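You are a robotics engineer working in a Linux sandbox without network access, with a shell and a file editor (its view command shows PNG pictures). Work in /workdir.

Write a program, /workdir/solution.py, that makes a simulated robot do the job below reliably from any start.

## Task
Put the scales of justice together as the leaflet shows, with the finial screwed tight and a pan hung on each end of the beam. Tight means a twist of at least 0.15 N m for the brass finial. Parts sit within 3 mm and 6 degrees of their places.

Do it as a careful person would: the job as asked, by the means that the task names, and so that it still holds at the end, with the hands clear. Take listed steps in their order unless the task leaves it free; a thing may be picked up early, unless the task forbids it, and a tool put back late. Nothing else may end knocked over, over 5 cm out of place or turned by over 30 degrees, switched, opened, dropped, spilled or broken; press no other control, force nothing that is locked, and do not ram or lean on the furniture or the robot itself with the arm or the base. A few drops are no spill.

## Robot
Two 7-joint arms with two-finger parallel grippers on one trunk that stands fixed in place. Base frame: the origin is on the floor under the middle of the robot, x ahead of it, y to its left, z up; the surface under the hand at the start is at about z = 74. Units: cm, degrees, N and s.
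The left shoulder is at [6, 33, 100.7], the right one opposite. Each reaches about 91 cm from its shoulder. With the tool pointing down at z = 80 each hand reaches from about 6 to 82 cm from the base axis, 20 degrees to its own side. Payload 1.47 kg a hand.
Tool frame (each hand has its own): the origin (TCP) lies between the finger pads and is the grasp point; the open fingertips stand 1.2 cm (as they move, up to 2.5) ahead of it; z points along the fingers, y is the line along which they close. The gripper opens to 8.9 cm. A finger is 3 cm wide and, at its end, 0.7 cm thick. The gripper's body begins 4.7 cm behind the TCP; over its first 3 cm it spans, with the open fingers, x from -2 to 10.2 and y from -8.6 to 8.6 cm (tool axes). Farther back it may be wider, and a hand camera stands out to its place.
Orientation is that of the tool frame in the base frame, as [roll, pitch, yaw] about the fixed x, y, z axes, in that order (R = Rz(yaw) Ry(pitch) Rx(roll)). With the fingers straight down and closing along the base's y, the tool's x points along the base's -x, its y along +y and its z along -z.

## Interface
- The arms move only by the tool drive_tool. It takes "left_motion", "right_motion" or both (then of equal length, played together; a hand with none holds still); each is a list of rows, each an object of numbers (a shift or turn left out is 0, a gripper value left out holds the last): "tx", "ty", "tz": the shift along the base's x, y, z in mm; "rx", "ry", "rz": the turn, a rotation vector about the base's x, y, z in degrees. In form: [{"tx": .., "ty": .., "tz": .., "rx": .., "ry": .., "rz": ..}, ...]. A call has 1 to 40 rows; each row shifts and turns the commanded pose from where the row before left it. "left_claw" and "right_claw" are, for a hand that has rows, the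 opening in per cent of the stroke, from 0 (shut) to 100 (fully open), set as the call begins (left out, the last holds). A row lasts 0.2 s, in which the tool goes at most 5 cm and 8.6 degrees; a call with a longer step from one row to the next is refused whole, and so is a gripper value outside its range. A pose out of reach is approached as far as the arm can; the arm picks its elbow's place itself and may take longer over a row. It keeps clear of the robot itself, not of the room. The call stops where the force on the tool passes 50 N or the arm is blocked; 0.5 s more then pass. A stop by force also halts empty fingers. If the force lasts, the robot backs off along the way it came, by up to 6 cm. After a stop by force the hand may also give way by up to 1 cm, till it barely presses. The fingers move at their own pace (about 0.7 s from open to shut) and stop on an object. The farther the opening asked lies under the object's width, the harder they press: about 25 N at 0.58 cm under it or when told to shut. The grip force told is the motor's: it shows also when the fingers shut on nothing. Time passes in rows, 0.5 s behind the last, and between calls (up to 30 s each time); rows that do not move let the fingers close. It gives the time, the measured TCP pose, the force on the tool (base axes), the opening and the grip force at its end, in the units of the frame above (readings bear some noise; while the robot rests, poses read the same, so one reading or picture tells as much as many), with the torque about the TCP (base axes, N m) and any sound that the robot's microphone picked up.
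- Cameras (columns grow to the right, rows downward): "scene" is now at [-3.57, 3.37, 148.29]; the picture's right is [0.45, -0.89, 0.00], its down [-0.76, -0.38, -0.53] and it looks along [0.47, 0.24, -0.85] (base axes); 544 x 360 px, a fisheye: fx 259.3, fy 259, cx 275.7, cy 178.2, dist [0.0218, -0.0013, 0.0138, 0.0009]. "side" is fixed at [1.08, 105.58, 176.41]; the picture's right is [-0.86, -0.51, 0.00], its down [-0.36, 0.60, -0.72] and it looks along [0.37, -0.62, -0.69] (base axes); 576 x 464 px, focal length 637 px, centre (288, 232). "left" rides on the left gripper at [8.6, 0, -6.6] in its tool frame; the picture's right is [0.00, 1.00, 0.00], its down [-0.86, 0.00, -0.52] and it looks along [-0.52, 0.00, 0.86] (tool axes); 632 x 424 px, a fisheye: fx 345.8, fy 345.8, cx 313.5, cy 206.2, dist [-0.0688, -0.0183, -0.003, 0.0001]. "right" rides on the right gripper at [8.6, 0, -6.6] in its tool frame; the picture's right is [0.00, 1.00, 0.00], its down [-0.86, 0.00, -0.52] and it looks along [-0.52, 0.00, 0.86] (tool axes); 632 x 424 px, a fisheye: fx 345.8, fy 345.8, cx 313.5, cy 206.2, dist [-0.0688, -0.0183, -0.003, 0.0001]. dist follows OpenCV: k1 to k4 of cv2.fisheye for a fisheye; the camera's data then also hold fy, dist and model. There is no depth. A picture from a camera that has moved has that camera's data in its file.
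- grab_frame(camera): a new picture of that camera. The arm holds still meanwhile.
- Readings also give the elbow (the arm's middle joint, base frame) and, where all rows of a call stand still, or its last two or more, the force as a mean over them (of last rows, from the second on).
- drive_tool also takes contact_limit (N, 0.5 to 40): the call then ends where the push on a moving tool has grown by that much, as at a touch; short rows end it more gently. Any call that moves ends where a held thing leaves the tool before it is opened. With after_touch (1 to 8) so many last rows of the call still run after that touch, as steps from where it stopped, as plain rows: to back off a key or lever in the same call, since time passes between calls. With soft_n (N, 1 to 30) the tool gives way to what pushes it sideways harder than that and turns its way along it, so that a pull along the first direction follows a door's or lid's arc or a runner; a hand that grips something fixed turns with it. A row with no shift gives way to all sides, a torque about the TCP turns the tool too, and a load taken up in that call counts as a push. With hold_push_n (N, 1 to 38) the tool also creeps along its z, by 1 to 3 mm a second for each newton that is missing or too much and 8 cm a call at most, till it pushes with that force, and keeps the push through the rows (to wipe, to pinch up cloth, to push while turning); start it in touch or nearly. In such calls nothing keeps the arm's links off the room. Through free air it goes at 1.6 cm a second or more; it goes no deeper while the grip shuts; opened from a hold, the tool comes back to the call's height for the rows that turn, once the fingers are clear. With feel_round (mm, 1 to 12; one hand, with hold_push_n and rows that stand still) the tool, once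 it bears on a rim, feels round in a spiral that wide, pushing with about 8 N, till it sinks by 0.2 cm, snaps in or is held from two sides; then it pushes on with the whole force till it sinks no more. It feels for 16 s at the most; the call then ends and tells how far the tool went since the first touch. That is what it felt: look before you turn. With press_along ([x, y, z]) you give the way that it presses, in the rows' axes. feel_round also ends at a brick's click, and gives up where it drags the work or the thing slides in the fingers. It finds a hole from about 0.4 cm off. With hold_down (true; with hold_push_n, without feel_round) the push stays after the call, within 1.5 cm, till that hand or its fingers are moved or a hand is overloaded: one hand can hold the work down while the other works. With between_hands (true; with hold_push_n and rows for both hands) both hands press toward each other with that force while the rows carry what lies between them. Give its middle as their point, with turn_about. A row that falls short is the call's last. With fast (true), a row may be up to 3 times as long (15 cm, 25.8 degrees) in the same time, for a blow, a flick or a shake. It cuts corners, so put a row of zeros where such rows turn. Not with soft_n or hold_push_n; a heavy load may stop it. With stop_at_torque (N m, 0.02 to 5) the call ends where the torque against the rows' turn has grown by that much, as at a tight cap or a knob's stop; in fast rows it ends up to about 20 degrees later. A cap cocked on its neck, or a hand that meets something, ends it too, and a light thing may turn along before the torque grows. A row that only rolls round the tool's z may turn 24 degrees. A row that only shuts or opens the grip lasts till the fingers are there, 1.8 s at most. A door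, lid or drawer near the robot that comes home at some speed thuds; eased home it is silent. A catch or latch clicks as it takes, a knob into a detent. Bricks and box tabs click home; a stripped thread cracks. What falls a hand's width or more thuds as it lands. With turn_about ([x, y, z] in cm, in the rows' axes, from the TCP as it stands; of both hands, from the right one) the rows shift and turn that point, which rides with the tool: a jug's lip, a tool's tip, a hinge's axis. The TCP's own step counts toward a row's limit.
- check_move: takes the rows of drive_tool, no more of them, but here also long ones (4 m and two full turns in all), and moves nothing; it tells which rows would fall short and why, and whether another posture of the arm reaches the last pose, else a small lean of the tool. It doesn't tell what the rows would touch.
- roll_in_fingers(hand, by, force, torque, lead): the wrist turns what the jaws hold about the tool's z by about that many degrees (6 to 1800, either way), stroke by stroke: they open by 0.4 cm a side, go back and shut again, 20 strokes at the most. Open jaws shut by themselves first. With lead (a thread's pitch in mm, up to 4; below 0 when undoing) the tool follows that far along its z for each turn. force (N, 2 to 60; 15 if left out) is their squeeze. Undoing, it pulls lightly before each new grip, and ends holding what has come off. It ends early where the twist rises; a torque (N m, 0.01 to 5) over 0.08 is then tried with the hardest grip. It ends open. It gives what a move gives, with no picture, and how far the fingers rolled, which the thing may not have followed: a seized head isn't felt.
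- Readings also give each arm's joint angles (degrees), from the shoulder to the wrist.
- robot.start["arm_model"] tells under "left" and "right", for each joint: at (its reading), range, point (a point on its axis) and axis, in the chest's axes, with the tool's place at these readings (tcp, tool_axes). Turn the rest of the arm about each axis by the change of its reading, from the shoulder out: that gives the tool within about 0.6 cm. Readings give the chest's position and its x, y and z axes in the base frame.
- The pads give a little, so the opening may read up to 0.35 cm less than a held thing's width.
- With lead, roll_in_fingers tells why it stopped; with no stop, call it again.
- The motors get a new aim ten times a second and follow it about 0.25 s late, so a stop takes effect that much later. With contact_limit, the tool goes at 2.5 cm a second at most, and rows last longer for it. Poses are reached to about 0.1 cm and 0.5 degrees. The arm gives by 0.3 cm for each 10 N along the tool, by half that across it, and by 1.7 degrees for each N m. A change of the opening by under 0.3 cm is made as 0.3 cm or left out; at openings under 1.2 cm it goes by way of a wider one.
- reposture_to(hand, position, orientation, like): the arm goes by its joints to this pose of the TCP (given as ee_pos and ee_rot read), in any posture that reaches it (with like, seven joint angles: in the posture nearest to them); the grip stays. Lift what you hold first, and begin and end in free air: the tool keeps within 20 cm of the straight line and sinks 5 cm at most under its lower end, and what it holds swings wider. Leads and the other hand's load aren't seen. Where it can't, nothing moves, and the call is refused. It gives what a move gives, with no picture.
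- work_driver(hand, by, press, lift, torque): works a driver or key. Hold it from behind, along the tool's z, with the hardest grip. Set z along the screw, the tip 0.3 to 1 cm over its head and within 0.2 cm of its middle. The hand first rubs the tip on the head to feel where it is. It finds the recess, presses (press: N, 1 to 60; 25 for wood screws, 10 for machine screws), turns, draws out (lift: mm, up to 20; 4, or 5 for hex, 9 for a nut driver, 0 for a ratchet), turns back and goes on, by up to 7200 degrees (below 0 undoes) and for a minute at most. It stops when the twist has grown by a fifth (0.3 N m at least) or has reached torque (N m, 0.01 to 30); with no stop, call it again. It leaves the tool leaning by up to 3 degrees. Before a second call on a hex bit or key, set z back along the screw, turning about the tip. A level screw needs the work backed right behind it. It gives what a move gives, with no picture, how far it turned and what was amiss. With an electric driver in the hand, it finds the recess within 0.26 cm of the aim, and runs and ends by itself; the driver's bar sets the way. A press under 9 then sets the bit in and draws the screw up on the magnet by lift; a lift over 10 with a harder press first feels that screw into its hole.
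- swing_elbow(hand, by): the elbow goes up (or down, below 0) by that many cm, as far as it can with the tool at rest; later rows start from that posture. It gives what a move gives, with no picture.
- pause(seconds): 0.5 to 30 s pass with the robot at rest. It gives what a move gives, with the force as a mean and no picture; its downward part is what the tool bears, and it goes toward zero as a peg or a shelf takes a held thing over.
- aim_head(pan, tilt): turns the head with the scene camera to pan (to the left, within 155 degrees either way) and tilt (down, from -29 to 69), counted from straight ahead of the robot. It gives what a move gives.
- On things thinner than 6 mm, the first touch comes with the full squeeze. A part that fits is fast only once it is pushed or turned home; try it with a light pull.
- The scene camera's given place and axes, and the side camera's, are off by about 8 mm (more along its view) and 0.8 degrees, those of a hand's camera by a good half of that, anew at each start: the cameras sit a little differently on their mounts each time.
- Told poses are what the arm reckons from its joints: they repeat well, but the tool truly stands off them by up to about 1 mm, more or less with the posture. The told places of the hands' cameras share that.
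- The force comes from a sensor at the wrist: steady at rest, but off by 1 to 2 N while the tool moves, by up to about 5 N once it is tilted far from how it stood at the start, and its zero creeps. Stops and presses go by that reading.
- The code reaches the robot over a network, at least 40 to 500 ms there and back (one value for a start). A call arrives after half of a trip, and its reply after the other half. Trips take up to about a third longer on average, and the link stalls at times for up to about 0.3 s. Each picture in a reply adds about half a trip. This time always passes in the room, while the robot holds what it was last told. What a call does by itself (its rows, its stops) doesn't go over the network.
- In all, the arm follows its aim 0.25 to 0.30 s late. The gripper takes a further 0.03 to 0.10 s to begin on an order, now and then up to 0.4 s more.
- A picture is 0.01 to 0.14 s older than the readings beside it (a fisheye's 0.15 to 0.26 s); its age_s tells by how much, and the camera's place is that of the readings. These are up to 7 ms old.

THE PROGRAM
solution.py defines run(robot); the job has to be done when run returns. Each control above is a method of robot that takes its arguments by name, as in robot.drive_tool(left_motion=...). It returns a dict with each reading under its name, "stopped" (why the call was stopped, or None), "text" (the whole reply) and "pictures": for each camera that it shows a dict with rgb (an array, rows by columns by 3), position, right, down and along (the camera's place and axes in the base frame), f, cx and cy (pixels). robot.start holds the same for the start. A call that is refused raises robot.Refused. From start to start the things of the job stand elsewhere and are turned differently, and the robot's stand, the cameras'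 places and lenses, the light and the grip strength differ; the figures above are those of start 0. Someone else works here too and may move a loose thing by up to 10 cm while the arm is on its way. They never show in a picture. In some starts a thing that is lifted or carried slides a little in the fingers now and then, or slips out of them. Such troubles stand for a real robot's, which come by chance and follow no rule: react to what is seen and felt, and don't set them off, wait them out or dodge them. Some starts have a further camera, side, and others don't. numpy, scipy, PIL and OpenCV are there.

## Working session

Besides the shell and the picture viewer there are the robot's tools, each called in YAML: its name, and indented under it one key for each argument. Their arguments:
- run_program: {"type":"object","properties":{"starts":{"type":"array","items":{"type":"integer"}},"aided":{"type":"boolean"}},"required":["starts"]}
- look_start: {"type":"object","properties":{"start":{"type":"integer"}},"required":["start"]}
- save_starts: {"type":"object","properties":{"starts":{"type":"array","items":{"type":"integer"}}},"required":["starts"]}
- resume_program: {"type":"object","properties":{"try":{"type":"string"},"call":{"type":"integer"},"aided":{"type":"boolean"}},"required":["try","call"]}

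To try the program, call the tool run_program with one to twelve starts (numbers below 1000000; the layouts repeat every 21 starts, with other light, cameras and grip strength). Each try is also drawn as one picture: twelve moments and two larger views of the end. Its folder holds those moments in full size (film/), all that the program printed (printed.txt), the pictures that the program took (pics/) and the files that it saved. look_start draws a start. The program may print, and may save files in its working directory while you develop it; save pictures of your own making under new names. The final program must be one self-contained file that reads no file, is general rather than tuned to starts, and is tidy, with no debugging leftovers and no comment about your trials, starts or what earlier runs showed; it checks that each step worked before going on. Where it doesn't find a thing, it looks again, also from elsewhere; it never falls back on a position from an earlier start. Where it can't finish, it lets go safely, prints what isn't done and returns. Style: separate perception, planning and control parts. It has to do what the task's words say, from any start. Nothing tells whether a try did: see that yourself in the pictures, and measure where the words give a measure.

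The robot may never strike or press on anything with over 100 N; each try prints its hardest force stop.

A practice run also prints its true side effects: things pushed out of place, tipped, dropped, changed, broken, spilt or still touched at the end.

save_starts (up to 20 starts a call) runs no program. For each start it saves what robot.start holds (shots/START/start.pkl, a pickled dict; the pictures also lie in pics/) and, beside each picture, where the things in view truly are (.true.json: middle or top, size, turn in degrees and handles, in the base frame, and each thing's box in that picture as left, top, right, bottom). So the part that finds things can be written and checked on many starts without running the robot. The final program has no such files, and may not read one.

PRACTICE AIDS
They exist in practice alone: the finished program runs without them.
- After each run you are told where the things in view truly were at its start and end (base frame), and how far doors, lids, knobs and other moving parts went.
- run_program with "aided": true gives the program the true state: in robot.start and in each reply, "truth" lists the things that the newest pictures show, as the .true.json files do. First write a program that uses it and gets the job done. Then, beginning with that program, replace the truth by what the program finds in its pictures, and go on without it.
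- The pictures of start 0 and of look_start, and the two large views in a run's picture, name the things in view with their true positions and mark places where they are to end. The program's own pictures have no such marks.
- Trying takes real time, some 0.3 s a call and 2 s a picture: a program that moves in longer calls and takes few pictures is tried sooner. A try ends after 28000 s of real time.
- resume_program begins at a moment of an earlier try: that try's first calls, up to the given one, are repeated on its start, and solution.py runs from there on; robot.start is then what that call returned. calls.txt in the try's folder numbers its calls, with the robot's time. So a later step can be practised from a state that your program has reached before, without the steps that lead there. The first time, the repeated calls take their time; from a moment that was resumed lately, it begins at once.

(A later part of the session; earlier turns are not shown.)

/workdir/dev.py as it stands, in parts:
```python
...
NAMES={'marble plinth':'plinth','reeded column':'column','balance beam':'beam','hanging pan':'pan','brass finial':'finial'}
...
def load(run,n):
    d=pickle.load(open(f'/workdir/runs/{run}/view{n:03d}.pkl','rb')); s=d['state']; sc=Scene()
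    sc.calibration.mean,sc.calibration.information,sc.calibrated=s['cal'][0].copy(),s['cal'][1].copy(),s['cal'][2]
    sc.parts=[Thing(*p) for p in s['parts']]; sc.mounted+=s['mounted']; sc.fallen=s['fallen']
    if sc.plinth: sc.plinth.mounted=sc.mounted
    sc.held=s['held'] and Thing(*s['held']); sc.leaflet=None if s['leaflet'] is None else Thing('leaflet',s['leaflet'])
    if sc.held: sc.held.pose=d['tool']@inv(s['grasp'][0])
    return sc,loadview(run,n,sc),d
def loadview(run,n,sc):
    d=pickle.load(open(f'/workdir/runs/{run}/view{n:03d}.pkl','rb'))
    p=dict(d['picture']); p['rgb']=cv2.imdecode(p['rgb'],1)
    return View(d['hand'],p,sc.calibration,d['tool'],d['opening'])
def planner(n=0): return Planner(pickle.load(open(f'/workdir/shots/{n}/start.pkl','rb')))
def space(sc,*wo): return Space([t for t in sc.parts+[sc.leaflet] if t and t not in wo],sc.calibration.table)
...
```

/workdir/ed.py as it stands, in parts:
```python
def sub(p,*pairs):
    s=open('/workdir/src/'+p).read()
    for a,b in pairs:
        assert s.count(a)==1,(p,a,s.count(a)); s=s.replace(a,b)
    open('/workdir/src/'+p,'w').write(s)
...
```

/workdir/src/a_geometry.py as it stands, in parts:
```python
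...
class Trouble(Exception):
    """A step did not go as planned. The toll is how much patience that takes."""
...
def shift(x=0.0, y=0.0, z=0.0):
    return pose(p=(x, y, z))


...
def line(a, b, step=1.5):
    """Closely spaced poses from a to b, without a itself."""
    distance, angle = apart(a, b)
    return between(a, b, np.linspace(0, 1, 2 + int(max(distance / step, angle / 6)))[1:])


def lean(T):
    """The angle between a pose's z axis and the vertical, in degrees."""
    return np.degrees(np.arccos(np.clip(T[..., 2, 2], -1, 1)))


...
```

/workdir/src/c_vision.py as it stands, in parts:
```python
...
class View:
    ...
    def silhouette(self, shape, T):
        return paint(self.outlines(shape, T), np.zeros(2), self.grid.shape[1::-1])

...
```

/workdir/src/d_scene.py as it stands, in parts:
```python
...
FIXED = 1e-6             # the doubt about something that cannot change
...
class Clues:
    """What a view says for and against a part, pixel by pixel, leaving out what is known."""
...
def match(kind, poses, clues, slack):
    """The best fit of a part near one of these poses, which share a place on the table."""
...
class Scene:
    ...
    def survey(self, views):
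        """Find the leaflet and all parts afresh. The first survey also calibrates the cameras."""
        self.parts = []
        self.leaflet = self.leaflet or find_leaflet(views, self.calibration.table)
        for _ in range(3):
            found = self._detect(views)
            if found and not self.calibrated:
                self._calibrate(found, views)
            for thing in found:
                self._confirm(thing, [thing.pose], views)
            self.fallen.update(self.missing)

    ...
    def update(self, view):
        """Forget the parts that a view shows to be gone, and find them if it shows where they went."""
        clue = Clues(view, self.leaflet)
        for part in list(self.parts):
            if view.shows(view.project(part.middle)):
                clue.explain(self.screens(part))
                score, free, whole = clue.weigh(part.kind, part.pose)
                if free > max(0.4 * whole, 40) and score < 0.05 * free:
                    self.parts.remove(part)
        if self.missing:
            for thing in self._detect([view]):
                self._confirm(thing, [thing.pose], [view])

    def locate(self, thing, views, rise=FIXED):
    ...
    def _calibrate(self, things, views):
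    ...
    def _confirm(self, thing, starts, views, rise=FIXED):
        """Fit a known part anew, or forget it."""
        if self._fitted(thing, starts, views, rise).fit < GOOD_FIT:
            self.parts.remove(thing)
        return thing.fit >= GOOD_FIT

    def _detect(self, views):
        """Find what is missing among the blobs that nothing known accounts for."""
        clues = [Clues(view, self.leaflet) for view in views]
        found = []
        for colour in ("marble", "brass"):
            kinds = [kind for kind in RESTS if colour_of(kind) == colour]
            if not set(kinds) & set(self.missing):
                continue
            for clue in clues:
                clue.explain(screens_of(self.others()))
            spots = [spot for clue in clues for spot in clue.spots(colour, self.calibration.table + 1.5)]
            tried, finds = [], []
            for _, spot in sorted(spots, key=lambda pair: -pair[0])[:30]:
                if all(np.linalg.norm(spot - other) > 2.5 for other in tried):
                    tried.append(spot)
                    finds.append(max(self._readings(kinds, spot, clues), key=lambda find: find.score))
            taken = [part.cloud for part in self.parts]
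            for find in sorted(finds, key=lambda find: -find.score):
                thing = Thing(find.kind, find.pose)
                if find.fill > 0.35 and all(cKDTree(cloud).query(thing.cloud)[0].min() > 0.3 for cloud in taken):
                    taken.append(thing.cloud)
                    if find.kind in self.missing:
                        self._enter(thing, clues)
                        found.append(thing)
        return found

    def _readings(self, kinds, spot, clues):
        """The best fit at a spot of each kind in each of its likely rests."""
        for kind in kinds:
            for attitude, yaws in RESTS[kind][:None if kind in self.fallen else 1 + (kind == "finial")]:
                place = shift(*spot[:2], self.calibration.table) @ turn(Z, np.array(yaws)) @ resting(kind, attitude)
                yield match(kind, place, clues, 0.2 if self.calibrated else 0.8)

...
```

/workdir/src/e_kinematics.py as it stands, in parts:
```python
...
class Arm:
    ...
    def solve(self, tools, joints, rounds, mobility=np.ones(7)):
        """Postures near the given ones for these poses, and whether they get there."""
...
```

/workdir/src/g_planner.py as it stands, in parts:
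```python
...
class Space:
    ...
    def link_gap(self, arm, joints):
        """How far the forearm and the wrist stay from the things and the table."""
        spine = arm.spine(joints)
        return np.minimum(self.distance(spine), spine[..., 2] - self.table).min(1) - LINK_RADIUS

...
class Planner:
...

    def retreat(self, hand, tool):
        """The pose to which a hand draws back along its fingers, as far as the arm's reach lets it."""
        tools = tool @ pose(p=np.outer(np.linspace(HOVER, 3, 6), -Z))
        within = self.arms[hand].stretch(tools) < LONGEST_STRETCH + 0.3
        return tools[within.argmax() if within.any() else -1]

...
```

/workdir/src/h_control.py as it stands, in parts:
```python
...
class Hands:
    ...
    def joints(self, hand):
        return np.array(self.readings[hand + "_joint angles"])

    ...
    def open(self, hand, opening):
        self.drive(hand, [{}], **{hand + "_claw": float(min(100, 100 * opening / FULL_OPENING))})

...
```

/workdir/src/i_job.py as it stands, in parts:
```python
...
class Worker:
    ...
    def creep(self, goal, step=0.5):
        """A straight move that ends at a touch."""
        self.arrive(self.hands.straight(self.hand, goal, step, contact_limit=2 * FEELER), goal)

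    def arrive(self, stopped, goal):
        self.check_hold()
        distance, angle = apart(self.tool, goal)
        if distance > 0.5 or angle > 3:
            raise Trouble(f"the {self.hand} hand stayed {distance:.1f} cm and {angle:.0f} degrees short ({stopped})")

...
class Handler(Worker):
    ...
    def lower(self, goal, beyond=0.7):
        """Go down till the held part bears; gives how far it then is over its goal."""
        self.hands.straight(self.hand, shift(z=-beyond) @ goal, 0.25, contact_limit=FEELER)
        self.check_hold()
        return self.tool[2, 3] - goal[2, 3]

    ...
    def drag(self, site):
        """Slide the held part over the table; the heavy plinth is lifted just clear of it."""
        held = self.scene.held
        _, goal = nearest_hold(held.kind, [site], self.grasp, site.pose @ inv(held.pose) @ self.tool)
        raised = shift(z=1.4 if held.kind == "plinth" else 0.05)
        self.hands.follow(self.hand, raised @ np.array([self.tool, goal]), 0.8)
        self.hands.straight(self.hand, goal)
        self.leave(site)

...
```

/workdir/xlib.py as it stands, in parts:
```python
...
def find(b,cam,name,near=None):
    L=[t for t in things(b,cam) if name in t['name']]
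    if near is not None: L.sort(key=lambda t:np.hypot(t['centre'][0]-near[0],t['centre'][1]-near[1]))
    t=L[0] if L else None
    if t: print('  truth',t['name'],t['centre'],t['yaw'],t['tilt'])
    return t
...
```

```bash
cd /workdir && python - <<'E'
from ed import *
sub('d_scene.py',
('''                self._calibrate(found, views)
            for thing in found:
                self._confirm(thing, [thing.pose], views)
''','''                self._calibrate(list(found), views)
            for thing, rivals in found.items():
                self._confirm(thing, [thing.pose] + rivals, views)
'''),
('''            for thing in self._detect([view]):
                self._confirm(thing, [thing.pose], [view])
''','''            for thing, rivals in self._detect([view]).items():
                self._confirm(thing, [thing.pose] + rivals, [view])
'''),
('''        """Find what is missing among the blobs that nothing known accounts for."""
        clues = [Clues(view, self.leaflet) for view in views]
        found = []
''','''        """Find what is missing among the blobs that nothing known accounts for.

        Gives each find with its rivals: the poses in other rests that have much the same silhouette."""
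        clues = [Clues(view, self.leaflet) for view in views]
        found = {}
'''),
('''            tried, finds = [], []
''','''            tried, rankings = [], []
'''),
('''                    finds.append(max(self._readings(kinds, spot, clues), key=lambda find: find.score))
''','''                    rankings.append(sorted(self._readings(kinds, spot, clues), key=lambda find: -find.score))
'''),
('''            for find in sorted(finds, key=lambda find: -find.score):
''','''            for find, *others in sorted(rankings, key=lambda finds: -finds[0].score):
'''),
('''                        found.append(thing)
''','''                        found[thing] = [T for score, _, kind, T in others if kind == find.kind and score > 0.75 * find.score]
'''))
sub('g_planner.py',
('''    def retreat(self, hand, tool):
''','''    def arm_clear(self, hand, joints, tools, space):
        """Whether the arm stays clear along a short way, starting from the posture that it has."""
        arm = self.arms[hand]
        return space.link_gap(arm, arm.solve(tools, np.tile(joints, (len(tools), 1)), 8)[0]).min() > 0.4

    def retreat(self, hand, tool):
'''))
sub('i_job.py',
('''        """A straight move that ends at a touch."""
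''','''        """A straight move that ends at a touch."""
        self.clear_arm(goal)
'''),
('''    def arrive(self, stopped, goal):
''','''    def clear_arm(self, goal):
        """Make sure that the arm stays clear on the straight way to a pose; an elbow that has sunk is raised for that."""
        for _ in range(4):
            if self.planner.arm_clear(self.hand, self.hands.joints(self.hand), line(self.tool, goal), self.space()):
                return
            self.hands.raise_elbow(self.hand)
        raise Trouble(f"the {self.hand} arm would come too close to something")

    def arrive(self, stopped, goal):
'''),
('''        """Go down till the held part bears; gives how far it then is over its goal."""
''','''        """Go down till the held part bears; gives how far it then is over its goal."""
        self.clear_arm(goal)
'''),
('''        raised = shift(z=1.4 if held.kind == "plinth" else 0.05)
''','''        raised = shift(z=1.4 if held.kind == "plinth" else 0.05)
        self.clear_arm(goal)
'''))
E
sed -n 60,104p src/h_control.py; grep -n "def line" -A8 src/a_geometry.py; awk 'length>124{print FILENAME": "FNR": "length}' src/*.py
cat > regress.py <<'E'
import os; os.environ['OMP_NUM_THREADS']='1'; os.environ['OPENBLAS_NUM_THREADS']='1'
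from dev import *
import re
cv2.setNumThreads(1)
cases=[]
for f in sorted(glob.glob('runs/*/view001.pkl')):
    run=f.split('/')[1]
    if int(run[:3])<22: continue
    L=open(f'runs/{run}/out.txt').read().split('\n'); vs=None
    for l in L:
        m=re.match(r'the (\w+) has left the fingers',l)
        if m: kind=m.group(1); vs=[]
        m=re.match(r'  view (\d+)',l)
        if m and vs is not None: vs.append(int(m.group(1)))
        if l.startswith('  survey') and vs: cases.append((run,kind,vs)); vs=None
_f=Scene._fitted
for run,kind,vs in cases[int(sys.argv[1])::2]:
    sc,v,d=load(run,vs[0]); views=[loadview(run,n,sc) for n in vs]; sc.held=None
    truth=[t for n in vs for t in pickle.load(open(f'runs/{run}/view{n:03d}.pkl','rb'))['truth'] or []]
    def err(p): return min([np.linalg.norm(p.middle-t['centre']) for t in truth if NAMES.get(t['name'])==p.kind]+[99])
    notes=[]
    def f(s,thing,starts,views,rise=FIXED):
        if len(starts)>1:
            _f(s,thing,starts[:1],views,rise); old=(round(lean(thing.pose)),thing.fit,err(thing))
        _f(s,thing,starts,views,rise)
        new=(round(lean(thing.pose)),thing.fit,err(thing))
        if len(starts)>1 and (old[0]!=new[0] or abs(old[2]-new[2])>0.15): notes.append('CHANGED %s lean %d fit %.2f err %.2f -> lean %d fit %.2f err %.2f'%(thing.kind,*old,*new))
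        return thing
    Scene._fitted=f
    t=time.time(); sc.survey(views)
    notes+=['BAD %s lean %d fit %.2f err %.2f'%(p.kind,lean(p.pose),p.fit,err(p)) for p in sc.parts if err(p)>0.45]+['MISSING '+k for k in sc.missing]
    print(run,kind,vs[0],'%.0fs'%(time.time()-t),' | '.join(notes),flush=True)
E
nohup python regress.py 0 > rg0.txt 2>&1 &
nohup python regress.py 1 > rg1.txt 2>&1 &
sleep 1
```

```text
    def follow(self, hand, path, step=BRISK, **options):
        aim = self.aims.pop(hand, self.tool(hand))
        stopped = self.drive(hand, rows_along(np.vstack([[aim], path]), step), **options)
        distance, angle = apart(path[-1], self.tool(hand))
        if not stopped and distance < 0.3 and angle < 2:
            self.aims[hand] = between(path[-1], self.tool(hand), 0.25)
        return stopped

    def straight(self, hand, goal, step=2.0, **options):
        return self.follow(hand, goal[None], step, **options)

    def reposture(self, hand, goal, joints):
        self.aims.pop(hand, None)
        self.call("reposture_to", hand=hand, position=goal[:3, 3].tolist(), like=joints.tolist(),
                  orientation=Rotation.from_matrix(goal[:3, :3]).as_euler("xyz", degrees=True).tolist())

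    def open(self, hand, opening):
        self.drive(hand, [{}], **{hand + "_claw": float(min(100, 100 * opening / FULL_OPENING))})

    def feel(self, hand, width):
        """Press down lightly and feel round in a spiral, width mm wide, till the held part sinks."""
        self.aims.pop(hand, None)
        self.drive(hand, [{}], hold_push_n=4, feel_round=width, press_along=[0, 0, -1])

    def screw(self, hand, degrees, torque, lead):
        """Roll what lies between the fingers, clockwise if degrees is positive; tells whether the twist rose."""
        self.aims.pop(hand, None)
        reply = self.call("roll_in_fingers", hand=hand, by=degrees, force=15, torque=torque, lead=lead)
        return "twist" in (reply["stopped"] or "")

    def bears_twist(self, hand, torque):
        """Grip and turn clockwise by a few degrees; tells whether this torque was met."""
        self.aims.pop(hand, None)
        self.open(hand, 0)
        return "torque" in (self.drive(hand, [{"rz": -0.3}] * 20, stop_at_torque=torque) or "")

    def pause(self, seconds):
        self.call("pause", seconds=seconds)

    def picture(self, hand):
        self.pause(0.5)
        return self.call("grab_frame", camera=hand)["pictures"][hand]


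96:def line(a, b, step=1.5):
97-    """Closely spaced poses from a to b, without a itself."""
98-    distance, angle = apart(a, b)
99-    return between(a, b, np.linspace(0, 1, 2 + int(max(distance / step, angle / 6)))[1:])
100-
101-
102-def lean(T):
103-    """The angle between a pose's z axis and the vertical, in degrees."""
104-    return np.degrees(np.arccos(np.clip(T[..., 2, 2], -1, 1)))
src/d_scene.py: 472: 125
src/g_planner.py: 283: 127
```

```bash
cd /workdir && ls && wc -l src/*.py && tail -5 rg0.txt rg1.txt && ps aux | grep python | head
```

```text
__pycache__
arm.png
arm_ov.py
base.py
build.sh
cover.py
dev.py
drops.py
ed.py
exp1.py
exp2.py
exp3.py
exp4.py
exp5.py
fit1.py
fit2.py
fitdev.py
force.py
gaps.py
kin.py
layouts.pkl
log.py
m91.png
mk1.txt
mk2.txt
mk3.txt
mock.py
mont.py
o91a.png
o91b.png
pans.py
pics
r109.py
r91.py
rect.py
regress.py
res109.py
rg0.txt
rg1.txt
runs
s91.pkl
shots
show.sh
solution.py
solution_035.py
src
src_031
src_035
start0
t.py
t102.py
t2.py
t3.py
t91.py
v
xlib.py
z102.png
   115 src/a_geometry.py
   238 src/b_shapes.py
   270 src/c_vision.py
   492 src/d_scene.py
   101 src/e_kinematics.py
   146 src/f_grasps.py
   384 src/g_planner.py
   104 src/h_control.py
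   627 src/i_job.py
  2477 totaltail: option used in invalid context -- 5
```

```bash
cd /workdir && cat src/h_control.py
```

```text
# ---------------------------------------------------------------------------
# Control: moving the hands and reading them
# ---------------------------------------------------------------------------

BRISK = 3.5              # cm in a row
GENTLE = 1.5             # for a part that would roll on if it fell
ROW_TURN = 7.5           # degrees
MOST_ROWS = 40


def rows_along(path, step):
    """Rows that follow a path with a gentle start and end, none longer than step."""
    effort = [max(distance / step, angle / ROW_TURN, 1e-6) for distance, angle in map(apart, path, path[1:])]
    marks = np.r_[0, np.cumsum(effort)]
    if marks[-1] < 1:
        pace = np.ones(1)
    else:
        count = int(marks[-1]) + 3
        pace = np.minimum(np.minimum(np.arange(count), np.arange(count)[::-1]) + 1, 3)
    places = np.interp(np.cumsum(pace) / pace.sum() * marks[-1], marks, np.arange(len(path)))
    index = np.minimum(places.astype(int), len(path) - 2)
    stops = [path[0]] + [between(path[i], path[i + 1], share) for i, share in zip(index, places - index)]
    return [dict(zip(("tx", "ty", "tz", "rx", "ry", "rz"), np.r_[10 * (b - a)[:3, 3], rotation_vector(a, b)].tolist()))
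            for a, b in zip(stops, stops[1:])]


class Hands:
    """The robot's two hands, with their latest readings."""

    def __init__(self, robot):
        self.robot, self.readings = robot, robot.start
        self.aims = {}           # the commanded poses, where known; the hands stick a little off them

    def call(self, control, **arguments):
        try:
            reply = getattr(self.robot, control)(**arguments)
        except self.robot.Refused as refusal:
            raise Trouble(f"{control} was refused: {refusal}") from refusal
        if "left_ee_pos" in reply:
            self.readings = reply
        return reply

    def tool(self, hand):
        R = Rotation.from_euler("xyz", self.readings[hand + "_ee_rot"], degrees=True).as_matrix()
        return pose(R, self.readings[hand + "_ee_pos"])

    def joints(self, hand):
        return np.array(self.readings[hand + "_joint angles"])

    def opening(self, hand):
        return float(np.clip(self.readings[hand + "_grip_width"], 0, FULL_OPENING))

    def drive(self, hand, rows, **options):
        """Play rows; gives the reason if they were stopped."""
        for first in range(0, len(rows), MOST_ROWS):
            stopped = self.call("drive_tool", **{hand + "_motion": rows[first:first + MOST_ROWS]}, **options)["stopped"]
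            if stopped:
                return stopped
        return None

    def follow(self, hand, path, step=BRISK, **options):
        aim = self.aims.pop(hand, self.tool(hand))
        stopped = self.drive(hand, rows_along(np.vstack([[aim], path]), step), **options)
        distance, angle = apart(path[-1], self.tool(hand))
        if not stopped and distance < 0.3 and angle < 2:
            self.aims[hand] = between(path[-1], self.tool(hand), 0.25)
        return stopped

    def straight(self, hand, goal, step=2.0, **options):
        return self.follow(hand, goal[None], step, **options)

    def reposture(self, hand, goal, joints):
        self.aims.pop(hand, None)
        self.call("reposture_to", hand=hand, position=goal[:3, 3].tolist(), like=joints.tolist(),
                  orientation=Rotation.from_matrix(goal[:3, :3]).as_euler("xyz", degrees=True).tolist())

    def open(self, hand, opening):
        self.drive(hand, [{}], **{hand + "_claw": float(min(100, 100 * opening / FULL_OPENING))})

    def feel(self, hand, width):
        """Press down lightly and feel round in a spiral, width mm wide, till the held part sinks."""
        self.aims.pop(hand, None)
        self.drive(hand, [{}], hold_push_n=4, feel_round=width, press_along=[0, 0, -1])

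    def screw(self, hand, degrees, torque, lead):
        """Roll what lies between the fingers, clockwise if degrees is positive; tells whether the twist rose."""
        self.aims.pop(hand, None)
        reply = self.call("roll_in_fingers", hand=hand, by=degrees, force=15, torque=torque, lead=lead)
        return "twist" in (reply["stopped"] or "")

    def bears_twist(self, hand, torque):
        """Grip and turn clockwise by a few degrees; tells whether this torque was met."""
        self.aims.pop(hand, None)
        self.open(hand, 0)
        return "torque" in (self.drive(hand, [{"rz": -0.3}] * 20, stop_at_torque=torque) or "")

    def pause(self, seconds):
        self.call("pause", seconds=seconds)

    def picture(self, hand):
        self.pause(0.5)
        return self.call("grab_frame", camera=hand)["pictures"][hand]
```

```bash
cd /workdir && cat src/i_job.py
```

```text
# ---------------------------------------------------------------------------
# Control: getting about and looking, with one hand at a time
# ---------------------------------------------------------------------------

PARKS = {"left": hand_down((44, 52, 108)), "right": hand_down((44, -52, 108))}
LOOKOUTS = [
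    {"left": [((58, 40, 103), 0, 35), ((58, 24, 103), 90, 15), ((58, 32, 103), -90, 15)],
     "right": [((58, -8, 103), 0, 35), ((58, -6, 103), -70, 12), ((58, -6, 103), 110, 15)]},
    {"left": [((44, 48, 104), 20, 15), ((64, 50, 103), 60, 25), ((62, 16, 103), 0, 30), ((42, 16, 104), -60, 10)],
     "right": [((44, -26, 104), -20, 15), ((64, -28, 103), -60, 25), ((64, 2, 103), 50, 25), ((42, -2, 104), 60, 10)]},
]
FEELER = 3.0             # N, the touch that ends a careful move


class Worker:
    def __init__(self, robot):
        self.hands, self.planner, self.scene = Hands(robot), Planner(robot.start), Scene()
        self.hand = None         # the working hand; the other one is parked
        self.grasp = None        # how it holds a part, as last measured
        self.way_back = []       # the poses by which it came into a tight place

    @property
    def tool(self):
        return self.hands.tool(self.hand)

    def space(self, *without):
        things = [thing for thing in self.scene.parts + [self.scene.leaflet] if thing and thing not in without]
        return Space(things, self.scene.calibration.table)

    def route(self, goal):
        held = self.scene.held
        load = apply(inv(self.grasp.tool), SHAPES[held.kind].cloud) if held else np.zeros((0, 3))
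        return self.planner.route(self.hand, self.hands.joints(self.hand), self.tool, goal,
                                  self.hands.opening(self.hand), load, self.space())

    def plain_posture(self, tool):
        return self.planner.arms[self.hand].postures(tool[None])[0][0]

    def back_off(self):
        while self.way_back:
            self.hands.straight(self.hand, self.way_back.pop(), 1.0)

    def park(self, routed=True):
        """Take the hand aside and bring its arm into its plainest posture. With no route, it feels its way up first."""
        self.back_off()
        park = PARKS[self.hand]
        if routed and (path := self.route(park)) is not None:
            self.hands.follow(self.hand, path)
        elif ways := list(self.planner.ways_up(self.hand, self.tool, park[2, 3] - self.tool[2, 3])):
            path = max(ways, key=lambda way: self.space().hand_gap(way[1:], self.hands.opening(self.hand)).min())
            self.hands.follow(self.hand, path, 0.5, contact_limit=2 * FEELER)
        if self.tool[2, 3] < park[2, 3] - 4:
            path = self.route(shift(*5 * unit((park - self.tool)[:3, 3] * (1, 1, 0))) @ self.tool)
            if path is not None:
                self.hands.follow(self.hand, path)
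            raise Trouble(f"the {self.hand} hand could not rise high enough for its arm to swing freely")
        self.hands.reposture(self.hand, park, self.plain_posture(park))

    def use(self, hand, opening):
        """Work with this hand from now on; an arm that has wound itself up is straightened."""
        self.back_off()
        if self.hand and (self.hand != hand or np.abs(self.plain_posture(self.tool) - self.hands.joints(hand)).max() > 45):
            self.park()
        self.hand = hand
        if abs(self.hands.opening(hand) - opening) > 0.3:
            self.hands.open(hand, opening)

    def way_to(self, goal):
        """A clear path to a pose, or None. The hand is parked first if no path leads there from where it is."""
        self.back_off()
        path = self.route(goal)
        if path is None:
            self.park()
            path = self.route(goal)
        return path

    def travel(self, goal):
        path = self.way_to(goal)
        if path is None:
            raise Blocked(f"there is no clear way for the {self.hand} hand")
        held = self.scene.held
        rolls = held and (held.kind in ROUND or is_lying_pan(held.kind, held.pose))
        self.arrive(self.hands.follow(self.hand, path, GENTLE if rolls else BRISK), goal)

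    def creep(self, goal, step=0.5):
        """A straight move that ends at a touch."""
        self.clear_arm(goal)
        self.arrive(self.hands.straight(self.hand, goal, step, contact_limit=2 * FEELER), goal)

    def clear_arm(self, goal):
        """Make sure that the arm stays clear on the straight way to a pose; an elbow that has sunk is raised for that."""
        for _ in range(4):
            if self.planner.arm_clear(self.hand, self.hands.joints(self.hand), line(self.tool, goal), self.space()):
                return
            self.hands.raise_elbow(self.hand)
        raise Trouble(f"the {self.hand} arm would come too close to something")

    def arrive(self, stopped, goal):
        self.check_hold()
        distance, angle = apart(self.tool, goal)
        if distance > 0.5 or angle > 3:
            raise Trouble(f"the {self.hand} hand stayed {distance:.1f} cm and {angle:.0f} degrees short ({stopped})")

    def check_hold(self):
        held, opening = self.scene.held, self.hands.opening(self.hand)
        if held and opening < 0.15:
            self.scene.forget(held)
            raise Surprise(f"the {held.kind} has left the fingers")
        if held and opening < self.grasp.width - 0.7:
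            self.grasp = self.grasp._replace(width=opening, carries=False)
            raise Surprise(f"the {held.kind} has slid and hangs by a thinner place")

    def held_height(self):
        """How far the held part is over the table."""
        cloud = apply(self.tool @ inv(self.grasp.tool), SHAPES[self.scene.held.kind].cloud)
        return cloud[:, 2].min() - self.scene.calibration.table

    def view(self):
        picture = self.hands.picture(self.hand)
        return View(self.hand, picture, self.scene.calibration, self.tool, self.hands.opening(self.hand))

    def look(self):
        """Take a picture and bring the scene and the grasp up to date."""
        view, held = self.view(), self.scene.held
        self.check_hold()
        if held:
            held.pose = self.tool @ inv(self.grasp.tool)
            self.scene.locate_held(view)
            self.grasp = self.grasp._replace(tool=inv(held.pose) @ self.tool)
        self.scene.update(view)
        return view

    def look_at_plinth(self):
        view = self.look()
        if not self.scene.locate_plinth([view]):
            raise Surprise("the plinth is not where it was")
        return view

    def tour(self, lookouts):
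        """Pictures from those of these places that the hands can get to."""
        views = []
        for hand in sorted(lookouts, key=lambda hand: hand != self.hand):
            for lookout in lookouts[hand]:
                self.use(hand, FULL_OPENING)
                path = self.way_to(hand_down(*lookout))
                if path is not None:
                    self.hands.follow(hand, path)
                    views.append(self.view())
        return views

    def round_plinth(self):
        """Lookouts from which the plinth is seen closely and from several sides."""
        middle = self.scene.plinth.middle
        hand = HANDS[int(middle[1] < 0)]
        places = [(middle + apply(turn(Z, azimuth), (-14, 0, 18)), azimuth, 30) for azimuth in (-80, -20, 40, 100, 160)]
        costs = self.planner.arms[hand].postures(np.array([hand_down(*place) for place in places]))[1]
        return {hand: [place for place, cost in zip(places, costs) if np.isfinite(cost)][:4]}

    def look_round_plinth(self):
        views = self.tour(self.round_plinth())
        if not views or not self.scene.locate_plinth(views):
            raise Surprise("the plinth is not where it was")
        return views


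# ---------------------------------------------------------------------------
# Control: taking, leaving and mounting parts
# ---------------------------------------------------------------------------

CAUGHT = {"column": 1.0, "beam": 0.45, "finial": 0.45, "pan": 0.75}   # a part that catches stays higher over its seat
SPIRALS = {"column": 4, "beam": 1.5, "finial": 4, "pan": 4}           # mm; a caught beam is round the stud already
TIGHT = 0.15             # N m
TWIST = 0.24             # N m, well over tight and well under what turns the plinth on the table
THREAD_LEAD = 0.8        # mm


class Handler(Worker):
    def __init__(self, robot):
        super().__init__(robot)
        self.intent = None       # the hand and the tool pose that the present plan depends on

    def pick(self, thing, move):
        opening = move.grasp.width + PLAY
        self.intent = move.hand, move.tool
        self.use(move.hand, opening)
        self.travel(move.tool @ shift(z=-HOVER))
        if not self.scene.locate(thing, [self.look()]):
            raise Surprise(f"the {thing.kind} is not where it was")
        grasp = renewed(move.grasp, move.tool, thing)
        _, tool = nearest_hold(thing.kind, [table_site(thing.pose)], grasp, move.tool)
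        distance, angle = apart(tool, move.tool)
        if distance > 1 or angle > 8 or not fitting(SHAPES[thing.kind].cloud, [grasp]):
            raise Surprise(f"the {thing.kind} has moved")
        if self.space(thing).hand_gap(line(tool @ shift(z=-HOVER), tool), opening).min() < 0:
            raise Trouble(f"the {thing.kind} has to be taken another way")
        self.hands.straight(self.hand, tool @ shift(z=1 - HOVER))
        self.way_back = [tool @ shift(z=-HOVER)]
        self.creep(tool)
        self.hands.open(self.hand, 0)
        width = self.hands.opening(self.hand)
        if abs(width - grasp.width + 0.05) > 0.35:
            self.let_go(opening)
            self.scene.forget(thing)
            self.look()
            raise Trouble(f"the fingers closed to {width:.1f} cm where the {thing.kind} should be")
        self.scene.parts.remove(thing)
        self.scene.held, self.grasp, self.way_back = thing, grasp, []

    def let_go(self, opening):
        self.hands.open(self.hand, opening)
        self.way_back = [self.planner.retreat(self.hand, self.tool)]
        self.back_off()

    def lower(self, goal, beyond=0.7):
        """Go down till the held part bears; gives how far it then is over its goal."""
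        self.clear_arm(goal)
        self.hands.straight(self.hand, shift(z=-beyond) @ goal, 0.25, contact_limit=FEELER)
        self.check_hold()
        return self.tool[2, 3] - goal[2, 3]

    def head_for(self, sites):
        """Carry the held part to where the way into the easiest of these sites begins; gives it and the tool's goal."""
        kind = self.scene.held.kind
        placing = self.planner.placing(self.hand, kind, self.grasp, sites, self.space())
        if placing is None:
            raise Trouble(f"the {kind} cannot be brought there as it is held")
        site, goal = placing
        self.intent = self.hand, goal
        self.travel(shift(*site.way[0]) @ goal)
        return site, goal

    def leave(self, site):
        """Let the held part go at a site on the table, and see how it has come to rest."""
        thing, self.scene.held = self.scene.held, None
        thing.pose, thing.perched = site.rest, False
        self.scene.parts.append(thing)
        self.let_go(self.grasp.width + PLAY)
        if not self.scene.locate(thing, [self.look()]):
            self.scene.forget(thing)

    def put_down(self, site):
        kind = self.scene.held.kind
        _, goal = self.head_for([site])
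        self.look()
        if not self.space().admits(kind, site, 1.0):
            raise Surprise(f"the place for the {kind} is no longer free")
        before, (_, goal) = goal, nearest_hold(kind, [site], self.grasp, goal)
        distance, angle = apart(before, goal)
        if distance > 1.5 or angle > 10:
            raise Surprise(f"the {kind} has shifted in the fingers")
        self.creep(shift(z=1.5) @ goal)
        if self.lower(goal, 0.5 if site.rest is site.pose else 0) > 0.7:
            self.look()
            if self.held_height() > 0.7:
                raise Trouble(f"the {kind} did not come down on the table")
        self.leave(site)

    def drag(self, site):
        """Slide the held part over the table; the heavy plinth is lifted just clear of it."""
        held = self.scene.held
        _, goal = nearest_hold(held.kind, [site], self.grasp, site.pose @ inv(held.pose) @ self.tool)
        raised = shift(z=1.4 if held.kind == "plinth" else 0.05)
        self.clear_arm(goal)
        self.hands.follow(self.hand, raised @ np.array([self.tool, goal]), 0.8)
        self.hands.straight(self.hand, goal)
        self.leave(site)

    def line_up(self, site, goal, stations):
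        """Bring the held part along these stations of its way, steering by sight; gives the seat and the tool's goal."""
        held = self.scene.held
        for count, (here, there) in enumerate(zip(stations, stations[1:] + stations[-1:] * 3), 1):
            self.look_at_plinth()
            if held.fit < GOOD_FIT:
                raise Trouble(f"the {held.kind} is not seen in the fingers as it should be")
            before, (seat, goal) = goal, nearest_hold(held.kind, seats(self.scene.plinth, held.kind), self.grasp, goal)
            distance, angle = apart(before, goal)
            if distance > 1.5 or angle > 15:
                raise Surprise(f"the {held.kind} and its seat have shifted against each other")
            if distance > 0.3 or angle > 3:
                self.creep(shift(*here) @ goal)
            if here is not there:
                self.way_back.append(shift(*here) @ goal)
            self.creep(shift(*there) @ goal)
            if count >= len(stations) and distance < 0.08:
                break
        return site._replace(pose=seat.pose), goal

    def insert(self, goal):
        """Slide the held part home, feeling for the hole where it catches; tells whether it got there."""
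        kind, over = self.scene.held.kind, self.lower(goal)
        for _ in range(4):
            if over < CAUGHT[kind]:
                break
            self.hands.feel(self.hand, SPIRALS[kind])
            self.check_hold()
            before, over = over, self.tool[2, 3] - goal[2, 3]
            if before - over < 0.15:
                break
        beside_pin = kind == "pan" and np.linalg.norm((self.tool - goal)[:2, 3]) > 0.75
        return -0.55 < over < CAUGHT[kind] and not beside_pin

    def square_up(self, goal):
        """Undo the turn that feeling round may have given the held part."""
        axis, degrees = shift(*(self.tool @ inv(self.grasp.tool))[:3, 3]), rotation_vector(self.tool, goal)[2]
        if abs(degrees) > 0.7:
            self.hands.straight(self.hand, axis @ turn(Z, degrees) @ inv(axis) @ self.tool)

    def mount(self, sites):
        kind = self.scene.held.kind
        site, goal = self.head_for(sites)
        stations = list(site.way)
        for _ in range(3):
            site, goal = self.line_up(site, goal, stations)
            self.way_back.append(self.tool)
            if self.insert(goal):
                if kind not in ROUND:
                    self.square_up(goal)
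                self.scene.held = None
                self.scene.mounted.append((kind, inv(self.scene.plinth.pose) @ site.pose))
                return self.let_go(self.grasp.width + PLAY)
            print(f"the {kind} did not go home")
            self.hands.straight(self.hand, self.way_back.pop(), 1.0)
            stations = stations[-1:]
        raise Trouble(f"the {kind} would not go to its seat")

    def grip_finial(self):
        """Set a hand upright round the finial's drum."""
        self.intent = self.planner.upright_hand(finial_grip(self.scene.plinth.pose), self.space())
        if self.intent is None:
            raise Trouble("no hand can stand upright over the finial")
        hand, tool = self.intent
        self.use(hand, 2 * FINIAL_RADIUS + PLAY)
        self.travel(shift(z=3) @ tool)
        self.look_at_plinth()
        grip = finial_grip(self.scene.plinth.pose)
        if np.linalg.norm(grip - tool[:3, 3]) > 1:
            raise Surprise("the finial is not where it was")
        tool = pose(tool[:3, :3], grip)
        self.hands.straight(hand, shift(z=2.8) @ tool)
        self.way_back = [shift(z=3) @ tool]
        self.creep(tool)

    def screw_finial(self):
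        """Roll the finial down its thread till it is hard to turn; tells whether it then bears the twist."""
        self.grip_finial()
        try:
            stiff = any(self.hands.screw(self.hand, 1800, TWIST, THREAD_LEAD) for _ in range(4))
            return stiff and self.hands.bears_twist(self.hand, 1.2 * TIGHT)
        finally:
            self.let_go(2 * FINIAL_RADIUS + PLAY)

    def loosen_finial(self):
        self.grip_finial()
        try:
            self.hands.screw(self.hand, -540, 2 * TWIST, -THREAD_LEAD)
        finally:
            self.let_go(2 * FINIAL_RADIUS + PLAY)


# ---------------------------------------------------------------------------
# Control: the job, step by step
# ---------------------------------------------------------------------------

FINIAL = 2               # its place among the mounted parts
PATIENCE = 90            # moves for one step; one that fails counts by its toll
SEARCHES = 4             # surveys in a row that may miss a part
IN_PLACE = (0.3, 4.5)    # cm and degrees; the angle leaves room for an error in measuring it


def in_place(deviation):
    """Whether a part that is seen so far from its seat counts as mounted."""
    return deviation is not None and (np.array(apart(deviation, np.eye(4))) < IN_PLACE).all()


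class Job(Handler):
    def __init__(self, robot):
        super().__init__(robot)
        self.tight = self.inspected = False
        self.setbacks = 0        # since the held part was taken
        self.searches = 0        # since all parts were last known
        self.approved = None     # where the plinth stood when it was last found workable

    def undone(self):
        steps = list(PARTS[1 + len(self.scene.mounted):])
        if not self.tight:
            steps.insert(len(steps) - steps.count("pan"), "tightening")
        return (*steps, "inspection") if not self.inspected else ()

    def start(self):
        for self.hand in HANDS:
            self.park(routed=False)

    def free_seats(self, kind, *without):
        plinth = self.scene.plinth
        if not plinth or kind != self.undone()[0]:
            return []
        return [site for site in seats(plinth, kind) if self.space(plinth, *without).admits(kind, site, 0.8)]

    def survey(self):
        """Look the table over, from more and more places while something is missing."""
        scene, views = self.scene, []
        for lookouts in LOOKOUTS:
            views += self.tour(lookouts)
            scene.survey(views)
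            if not scene.missing and all(part.fit > SURE_FIT for part in scene.parts if part.kind in scene.fallen):
                return
        if scene.plinth:
            views += self.tour(self.round_plinth())
            kind = self.undone()[0]
            sites = seats(scene.plinth, kind) if kind in PARTS else []
            scene.search(views, [(kind, site.pose) for site in sites])
            for part in scene.others():
                if part.kind == kind and part.perched:
                    self.take_as_mounted(part, sites)
        if scene.missing:
            raise Trouble("not found: " + ", ".join(scene.missing))

    def take_as_mounted(self, part, sites):
        """A part that has fallen right onto its seat stays there."""
        for site in sites:
            if any(in_place(inv(site.pose) @ T) for T in part.pose @ symmetries(part.kind)):
                self.scene.parts.remove(part)
                self.scene.mounted.append((part.kind, inv(self.scene.plinth.pose) @ site.pose))
                return

    def measure(self, index):
        """How far a mounted part is from its seat, seen from here and, if it seems off, from other sides."""
        deviation = self.scene.deviation(index, [self.look_at_plinth()])
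        return deviation if in_place(deviation) else self.scene.deviation(index, self.look_round_plinth())

    def check_seat(self, index, deviation):
        """Make sure that a part is in its place; one that is not will be taken off and mounted anew."""
        kind, offset = self.scene.mounted[index]
        if not in_place(deviation):
            del self.scene.mounted[index]
            self.scene.fallen.add(kind)
            if deviation is not None:
                self.scene.parts.append(Thing(kind, self.scene.plinth.pose @ offset @ deviation, perched=True))
            raise Surprise(f"the {kind} is not seen in its place")
        distance, angle = apart(deviation, np.eye(4))
        print(f"the {kind} sits {10 * distance:.1f} mm and {angle:.1f} degrees from its place")

    def carry_out(self, thing, move):
        self.setbacks = 0
        way = self.way_off_seat(thing, move)
        self.pick(thing, move)
        self.way_back = [offset @ self.tool for offset in way]
        self.deliver(move.site)

    def way_off_seat(self, thing, move):
        """How a part has to be drawn off the scales so that it does not pull them over."""
        sites = seats(self.scene.plinth, thing.kind) if thing.kind == self.undone()[0] else []
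        sites = [site for site in sites if threaded(thing, site)]
        way = self.planner.way_off(thing, move, sites, self.space(thing)) if sites else []
        if way is None:
            self.intent = move.hand, move.tool
            raise Blocked(f"the {thing.kind} cannot be drawn off the scales that way")
        return way

    def deliver(self, site):
        if site.rest is None:
            self.mount(self.free_seats(self.scene.held.kind))
            index = len(self.scene.mounted) - 1
            self.check_seat(index, self.measure(index))
        elif site.way:
            self.put_down(site)
        else:
            self.tight &= self.scene.held.kind != "plinth"       # the plinth is held by the finial, which may turn
            self.drag(site)

    def slide_plinth(self, suits=lambda plinth: True):
        """The shortest slide of the plinth to where it suits and the rest of the job is easy, or None."""
        if self.undone()[0] == "tightening":     # the loose finial covers all that the plinth could be held by
            return None
        plinth, bare = self.scene.plinth, self.space(*self.scene.parts)
        return self.planner.drag(plinth, self.space(plinth),
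                                 lambda moved: suits(moved) and self.planner.workable(moved, bare, 3.5))

    def prepare(self):
        """A thing that should be moved before the next step, and the move, or None.

        That is the plinth if it is out of easy reach, or a part that the growing scales would shield."""
        plinth, bare = self.scene.plinth, self.space(*self.scene.parts)
        if self.approved is None or apart(self.approved, plinth.pose)[0] > 1:
            move = None if self.planner.workable(plinth, bare, 6) else self.slide_plinth()
            if move:
                return plinth, move
            self.approved = plinth.pose
        for kind, model in list(stages(plinth))[1:]:
            for thing in self.scene.parts:
                if thing.kind == kind and not self.planner.takeable(thing, bare.plus(model)):
                    move = self.planner.choose(thing, [], self.space(thing))
                    if move:
                        return thing, move
        return None

    def way_to_seat(self, thing, *without):
        """The first move that brings a part to a seat, if these other things were gone, or None."""
        sites = self.free_seats(thing.kind, thing, *without)
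        return self.planner.choose(thing, sites, self.space(thing, *without)) if sites else None

    def fetch(self, kind):
        """A part of this kind and the first move that brings it to its seat, else something that makes room for it."""
        things = [thing for thing in self.scene.parts if thing.kind == kind]
        options = [(thing, move) for thing in things if (move := self.way_to_seat(thing))]
        if options:
            return min(options, key=lambda option: option[1].cost)
        for thing in things:
            for other, move in self.ways_to_make_room(thing):
                if move:
                    return other, move
        for thing in things:
            self.scene.forget(thing)
        raise OutOfReach(f"the {kind} seems out of reach and is looked for anew")

    def draw_near(self, thing, space):
        return self.planner.drag(thing, space, lambda moved: self.planner.takeable(moved, space, 2.5))

    def ways_to_make_room(self, thing):
        """Draw a part nearer, clear away what keeps it from its seat, or move the plinth."""
        plinth, planner = self.scene.plinth, self.planner
        takeable = planner.takeable(thing, self.space(thing))
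        if not takeable:
            yield thing, self.draw_near(thing, self.space(thing))
        centre = (plinth if takeable else thing).middle
        loose = sorted(self.scene.others(thing, plinth), key=lambda other: np.linalg.norm(other.middle - centre))
        for gone in (loose[:count + 1] for count in range(len(loose))):
            if self.way_to_seat(thing, *gone) or not takeable and self.draw_near(thing, self.space(thing, *gone)):
                for other in reversed(gone):
                    yield other, planner.choose(other, [], self.space(other))
                break
        rest = self.space(thing, plinth)
        if takeable:
            if not planner.workable(plinth, self.space(*self.scene.parts), 3.5):
                yield plinth, self.slide_plinth()
            yield thing, self.draw_near(thing, self.space(thing))
        elif planner.takeable(thing, rest, 4):
            yield plinth, self.slide_plinth(lambda moved: planner.takeable(thing, rest.plus(moved), 4))
        elif drag := self.draw_near(thing, rest):
            yield plinth, self.slide_plinth(lambda moved: planner.slides_freely(thing, drag, rest.plus(moved)))

    def go_on_holding(self, to_seat):
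        """Find a new way for the part that is still in the hand."""
        held = self.scene.held
        self.back_off()
        sites = self.free_seats(held.kind) if to_seat and not self.scene.missing else []
        move = self.planner.choose(held, sites, self.space(), (self.hand, self.grasp)) if self.grasp.carries else None
        if move is None:
            return self.drop_off()
        self.deliver(move.site)

    def drop_off(self):
        """Set the held part down, however it may come to rest: on the freest spot, unless it is low already."""
        if self.held_height() > 3:
            spot, = self.space().free_spots([MIDDLE])
            self.travel(hand_down(spot + 20 * Z))
        self.hands.straight(self.hand, shift(z=-self.held_height() - 0.3) @ self.tool, 0.4, contact_limit=FEELER)
        self.scene.forget(self.scene.held)
        self.let_go(max(self.grasp.width, 3) + PLAY)

    def tighten(self):
        """Screw the finial home. If it turns stiff while it is still high, it is undone for a new try."""
        stiff = self.screw_finial()
        self.scene.mounted[FINIAL] = "finial", shift(z=FINIAL_SEAT)
        if not in_place(self.measure(FINIAL)):
            self.scene.mounted[FINIAL] = "finial", shift(z=THREAD_TOP)
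            if stiff:
                self.loosen_finial()
            if self.measure(FINIAL) is None and len(self.scene.mounted) == FINIAL + 1:
                self.check_seat(FINIAL, None)
            raise Trouble("the finial has not gone down its thread")
        if not stiff:
            raise Trouble("the finial is not tight")
        print(f"the finial is home and bears a twist of over {TIGHT} N m")
        self.tight = True

    def inspect(self):
        views = self.look_round_plinth()
        for index in (FINIAL + 1, FINIAL + 2):
            self.check_seat(index, self.scene.deviation(index, views))
        self.inspected = True

    def step(self):
        if self.scene.held:
            self.go_on_holding(self.setbacks < 3)
        elif self.scene.missing:
            self.searches += 1
            self.survey()
            self.searches = 0
        elif self.undone()[0] == "inspection":
            self.inspect()
        elif job := self.prepare():
            self.carry_out(*job)
        elif self.undone()[0] == "tightening":
            self.tighten()
        else:
            self.carry_out(*self.fetch(self.undone()[0]))

    def attempt(self, action, *arguments):
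        """Carry out an action and note what goes wrong; gives how much patience that has taken."""
        self.intent = None
        try:
            action(*arguments)
        except (Trouble, ValueError, cv2.error) as trouble:
            print(trouble)
            self.setbacks += 1
            if self.intent and not isinstance(trouble, Surprise):
                self.planner.shunned.append((*self.intent, np.inf if isinstance(trouble, Blocked) else SHUN))
            return getattr(trouble, "toll", Trouble.toll)
        return 1

    def work(self):
        self.attempt(self.start)
        spent = Counter()
        while (steps := self.undone()) and spent[steps] < PATIENCE and self.searches < SEARCHES:
            if not spent[steps]:
                self.planner.shunned.clear()
            spent[steps] += self.attempt(self.step)
        for _ in range(3):
            if self.scene.held:
                self.attempt(self.go_on_holding, False)
        self.attempt(self.park)
        print("Not done: " + ", ".join(self.undone()) if self.undone() else "The scales are put together.")


def run(robot):
    Job(robot).work()
```

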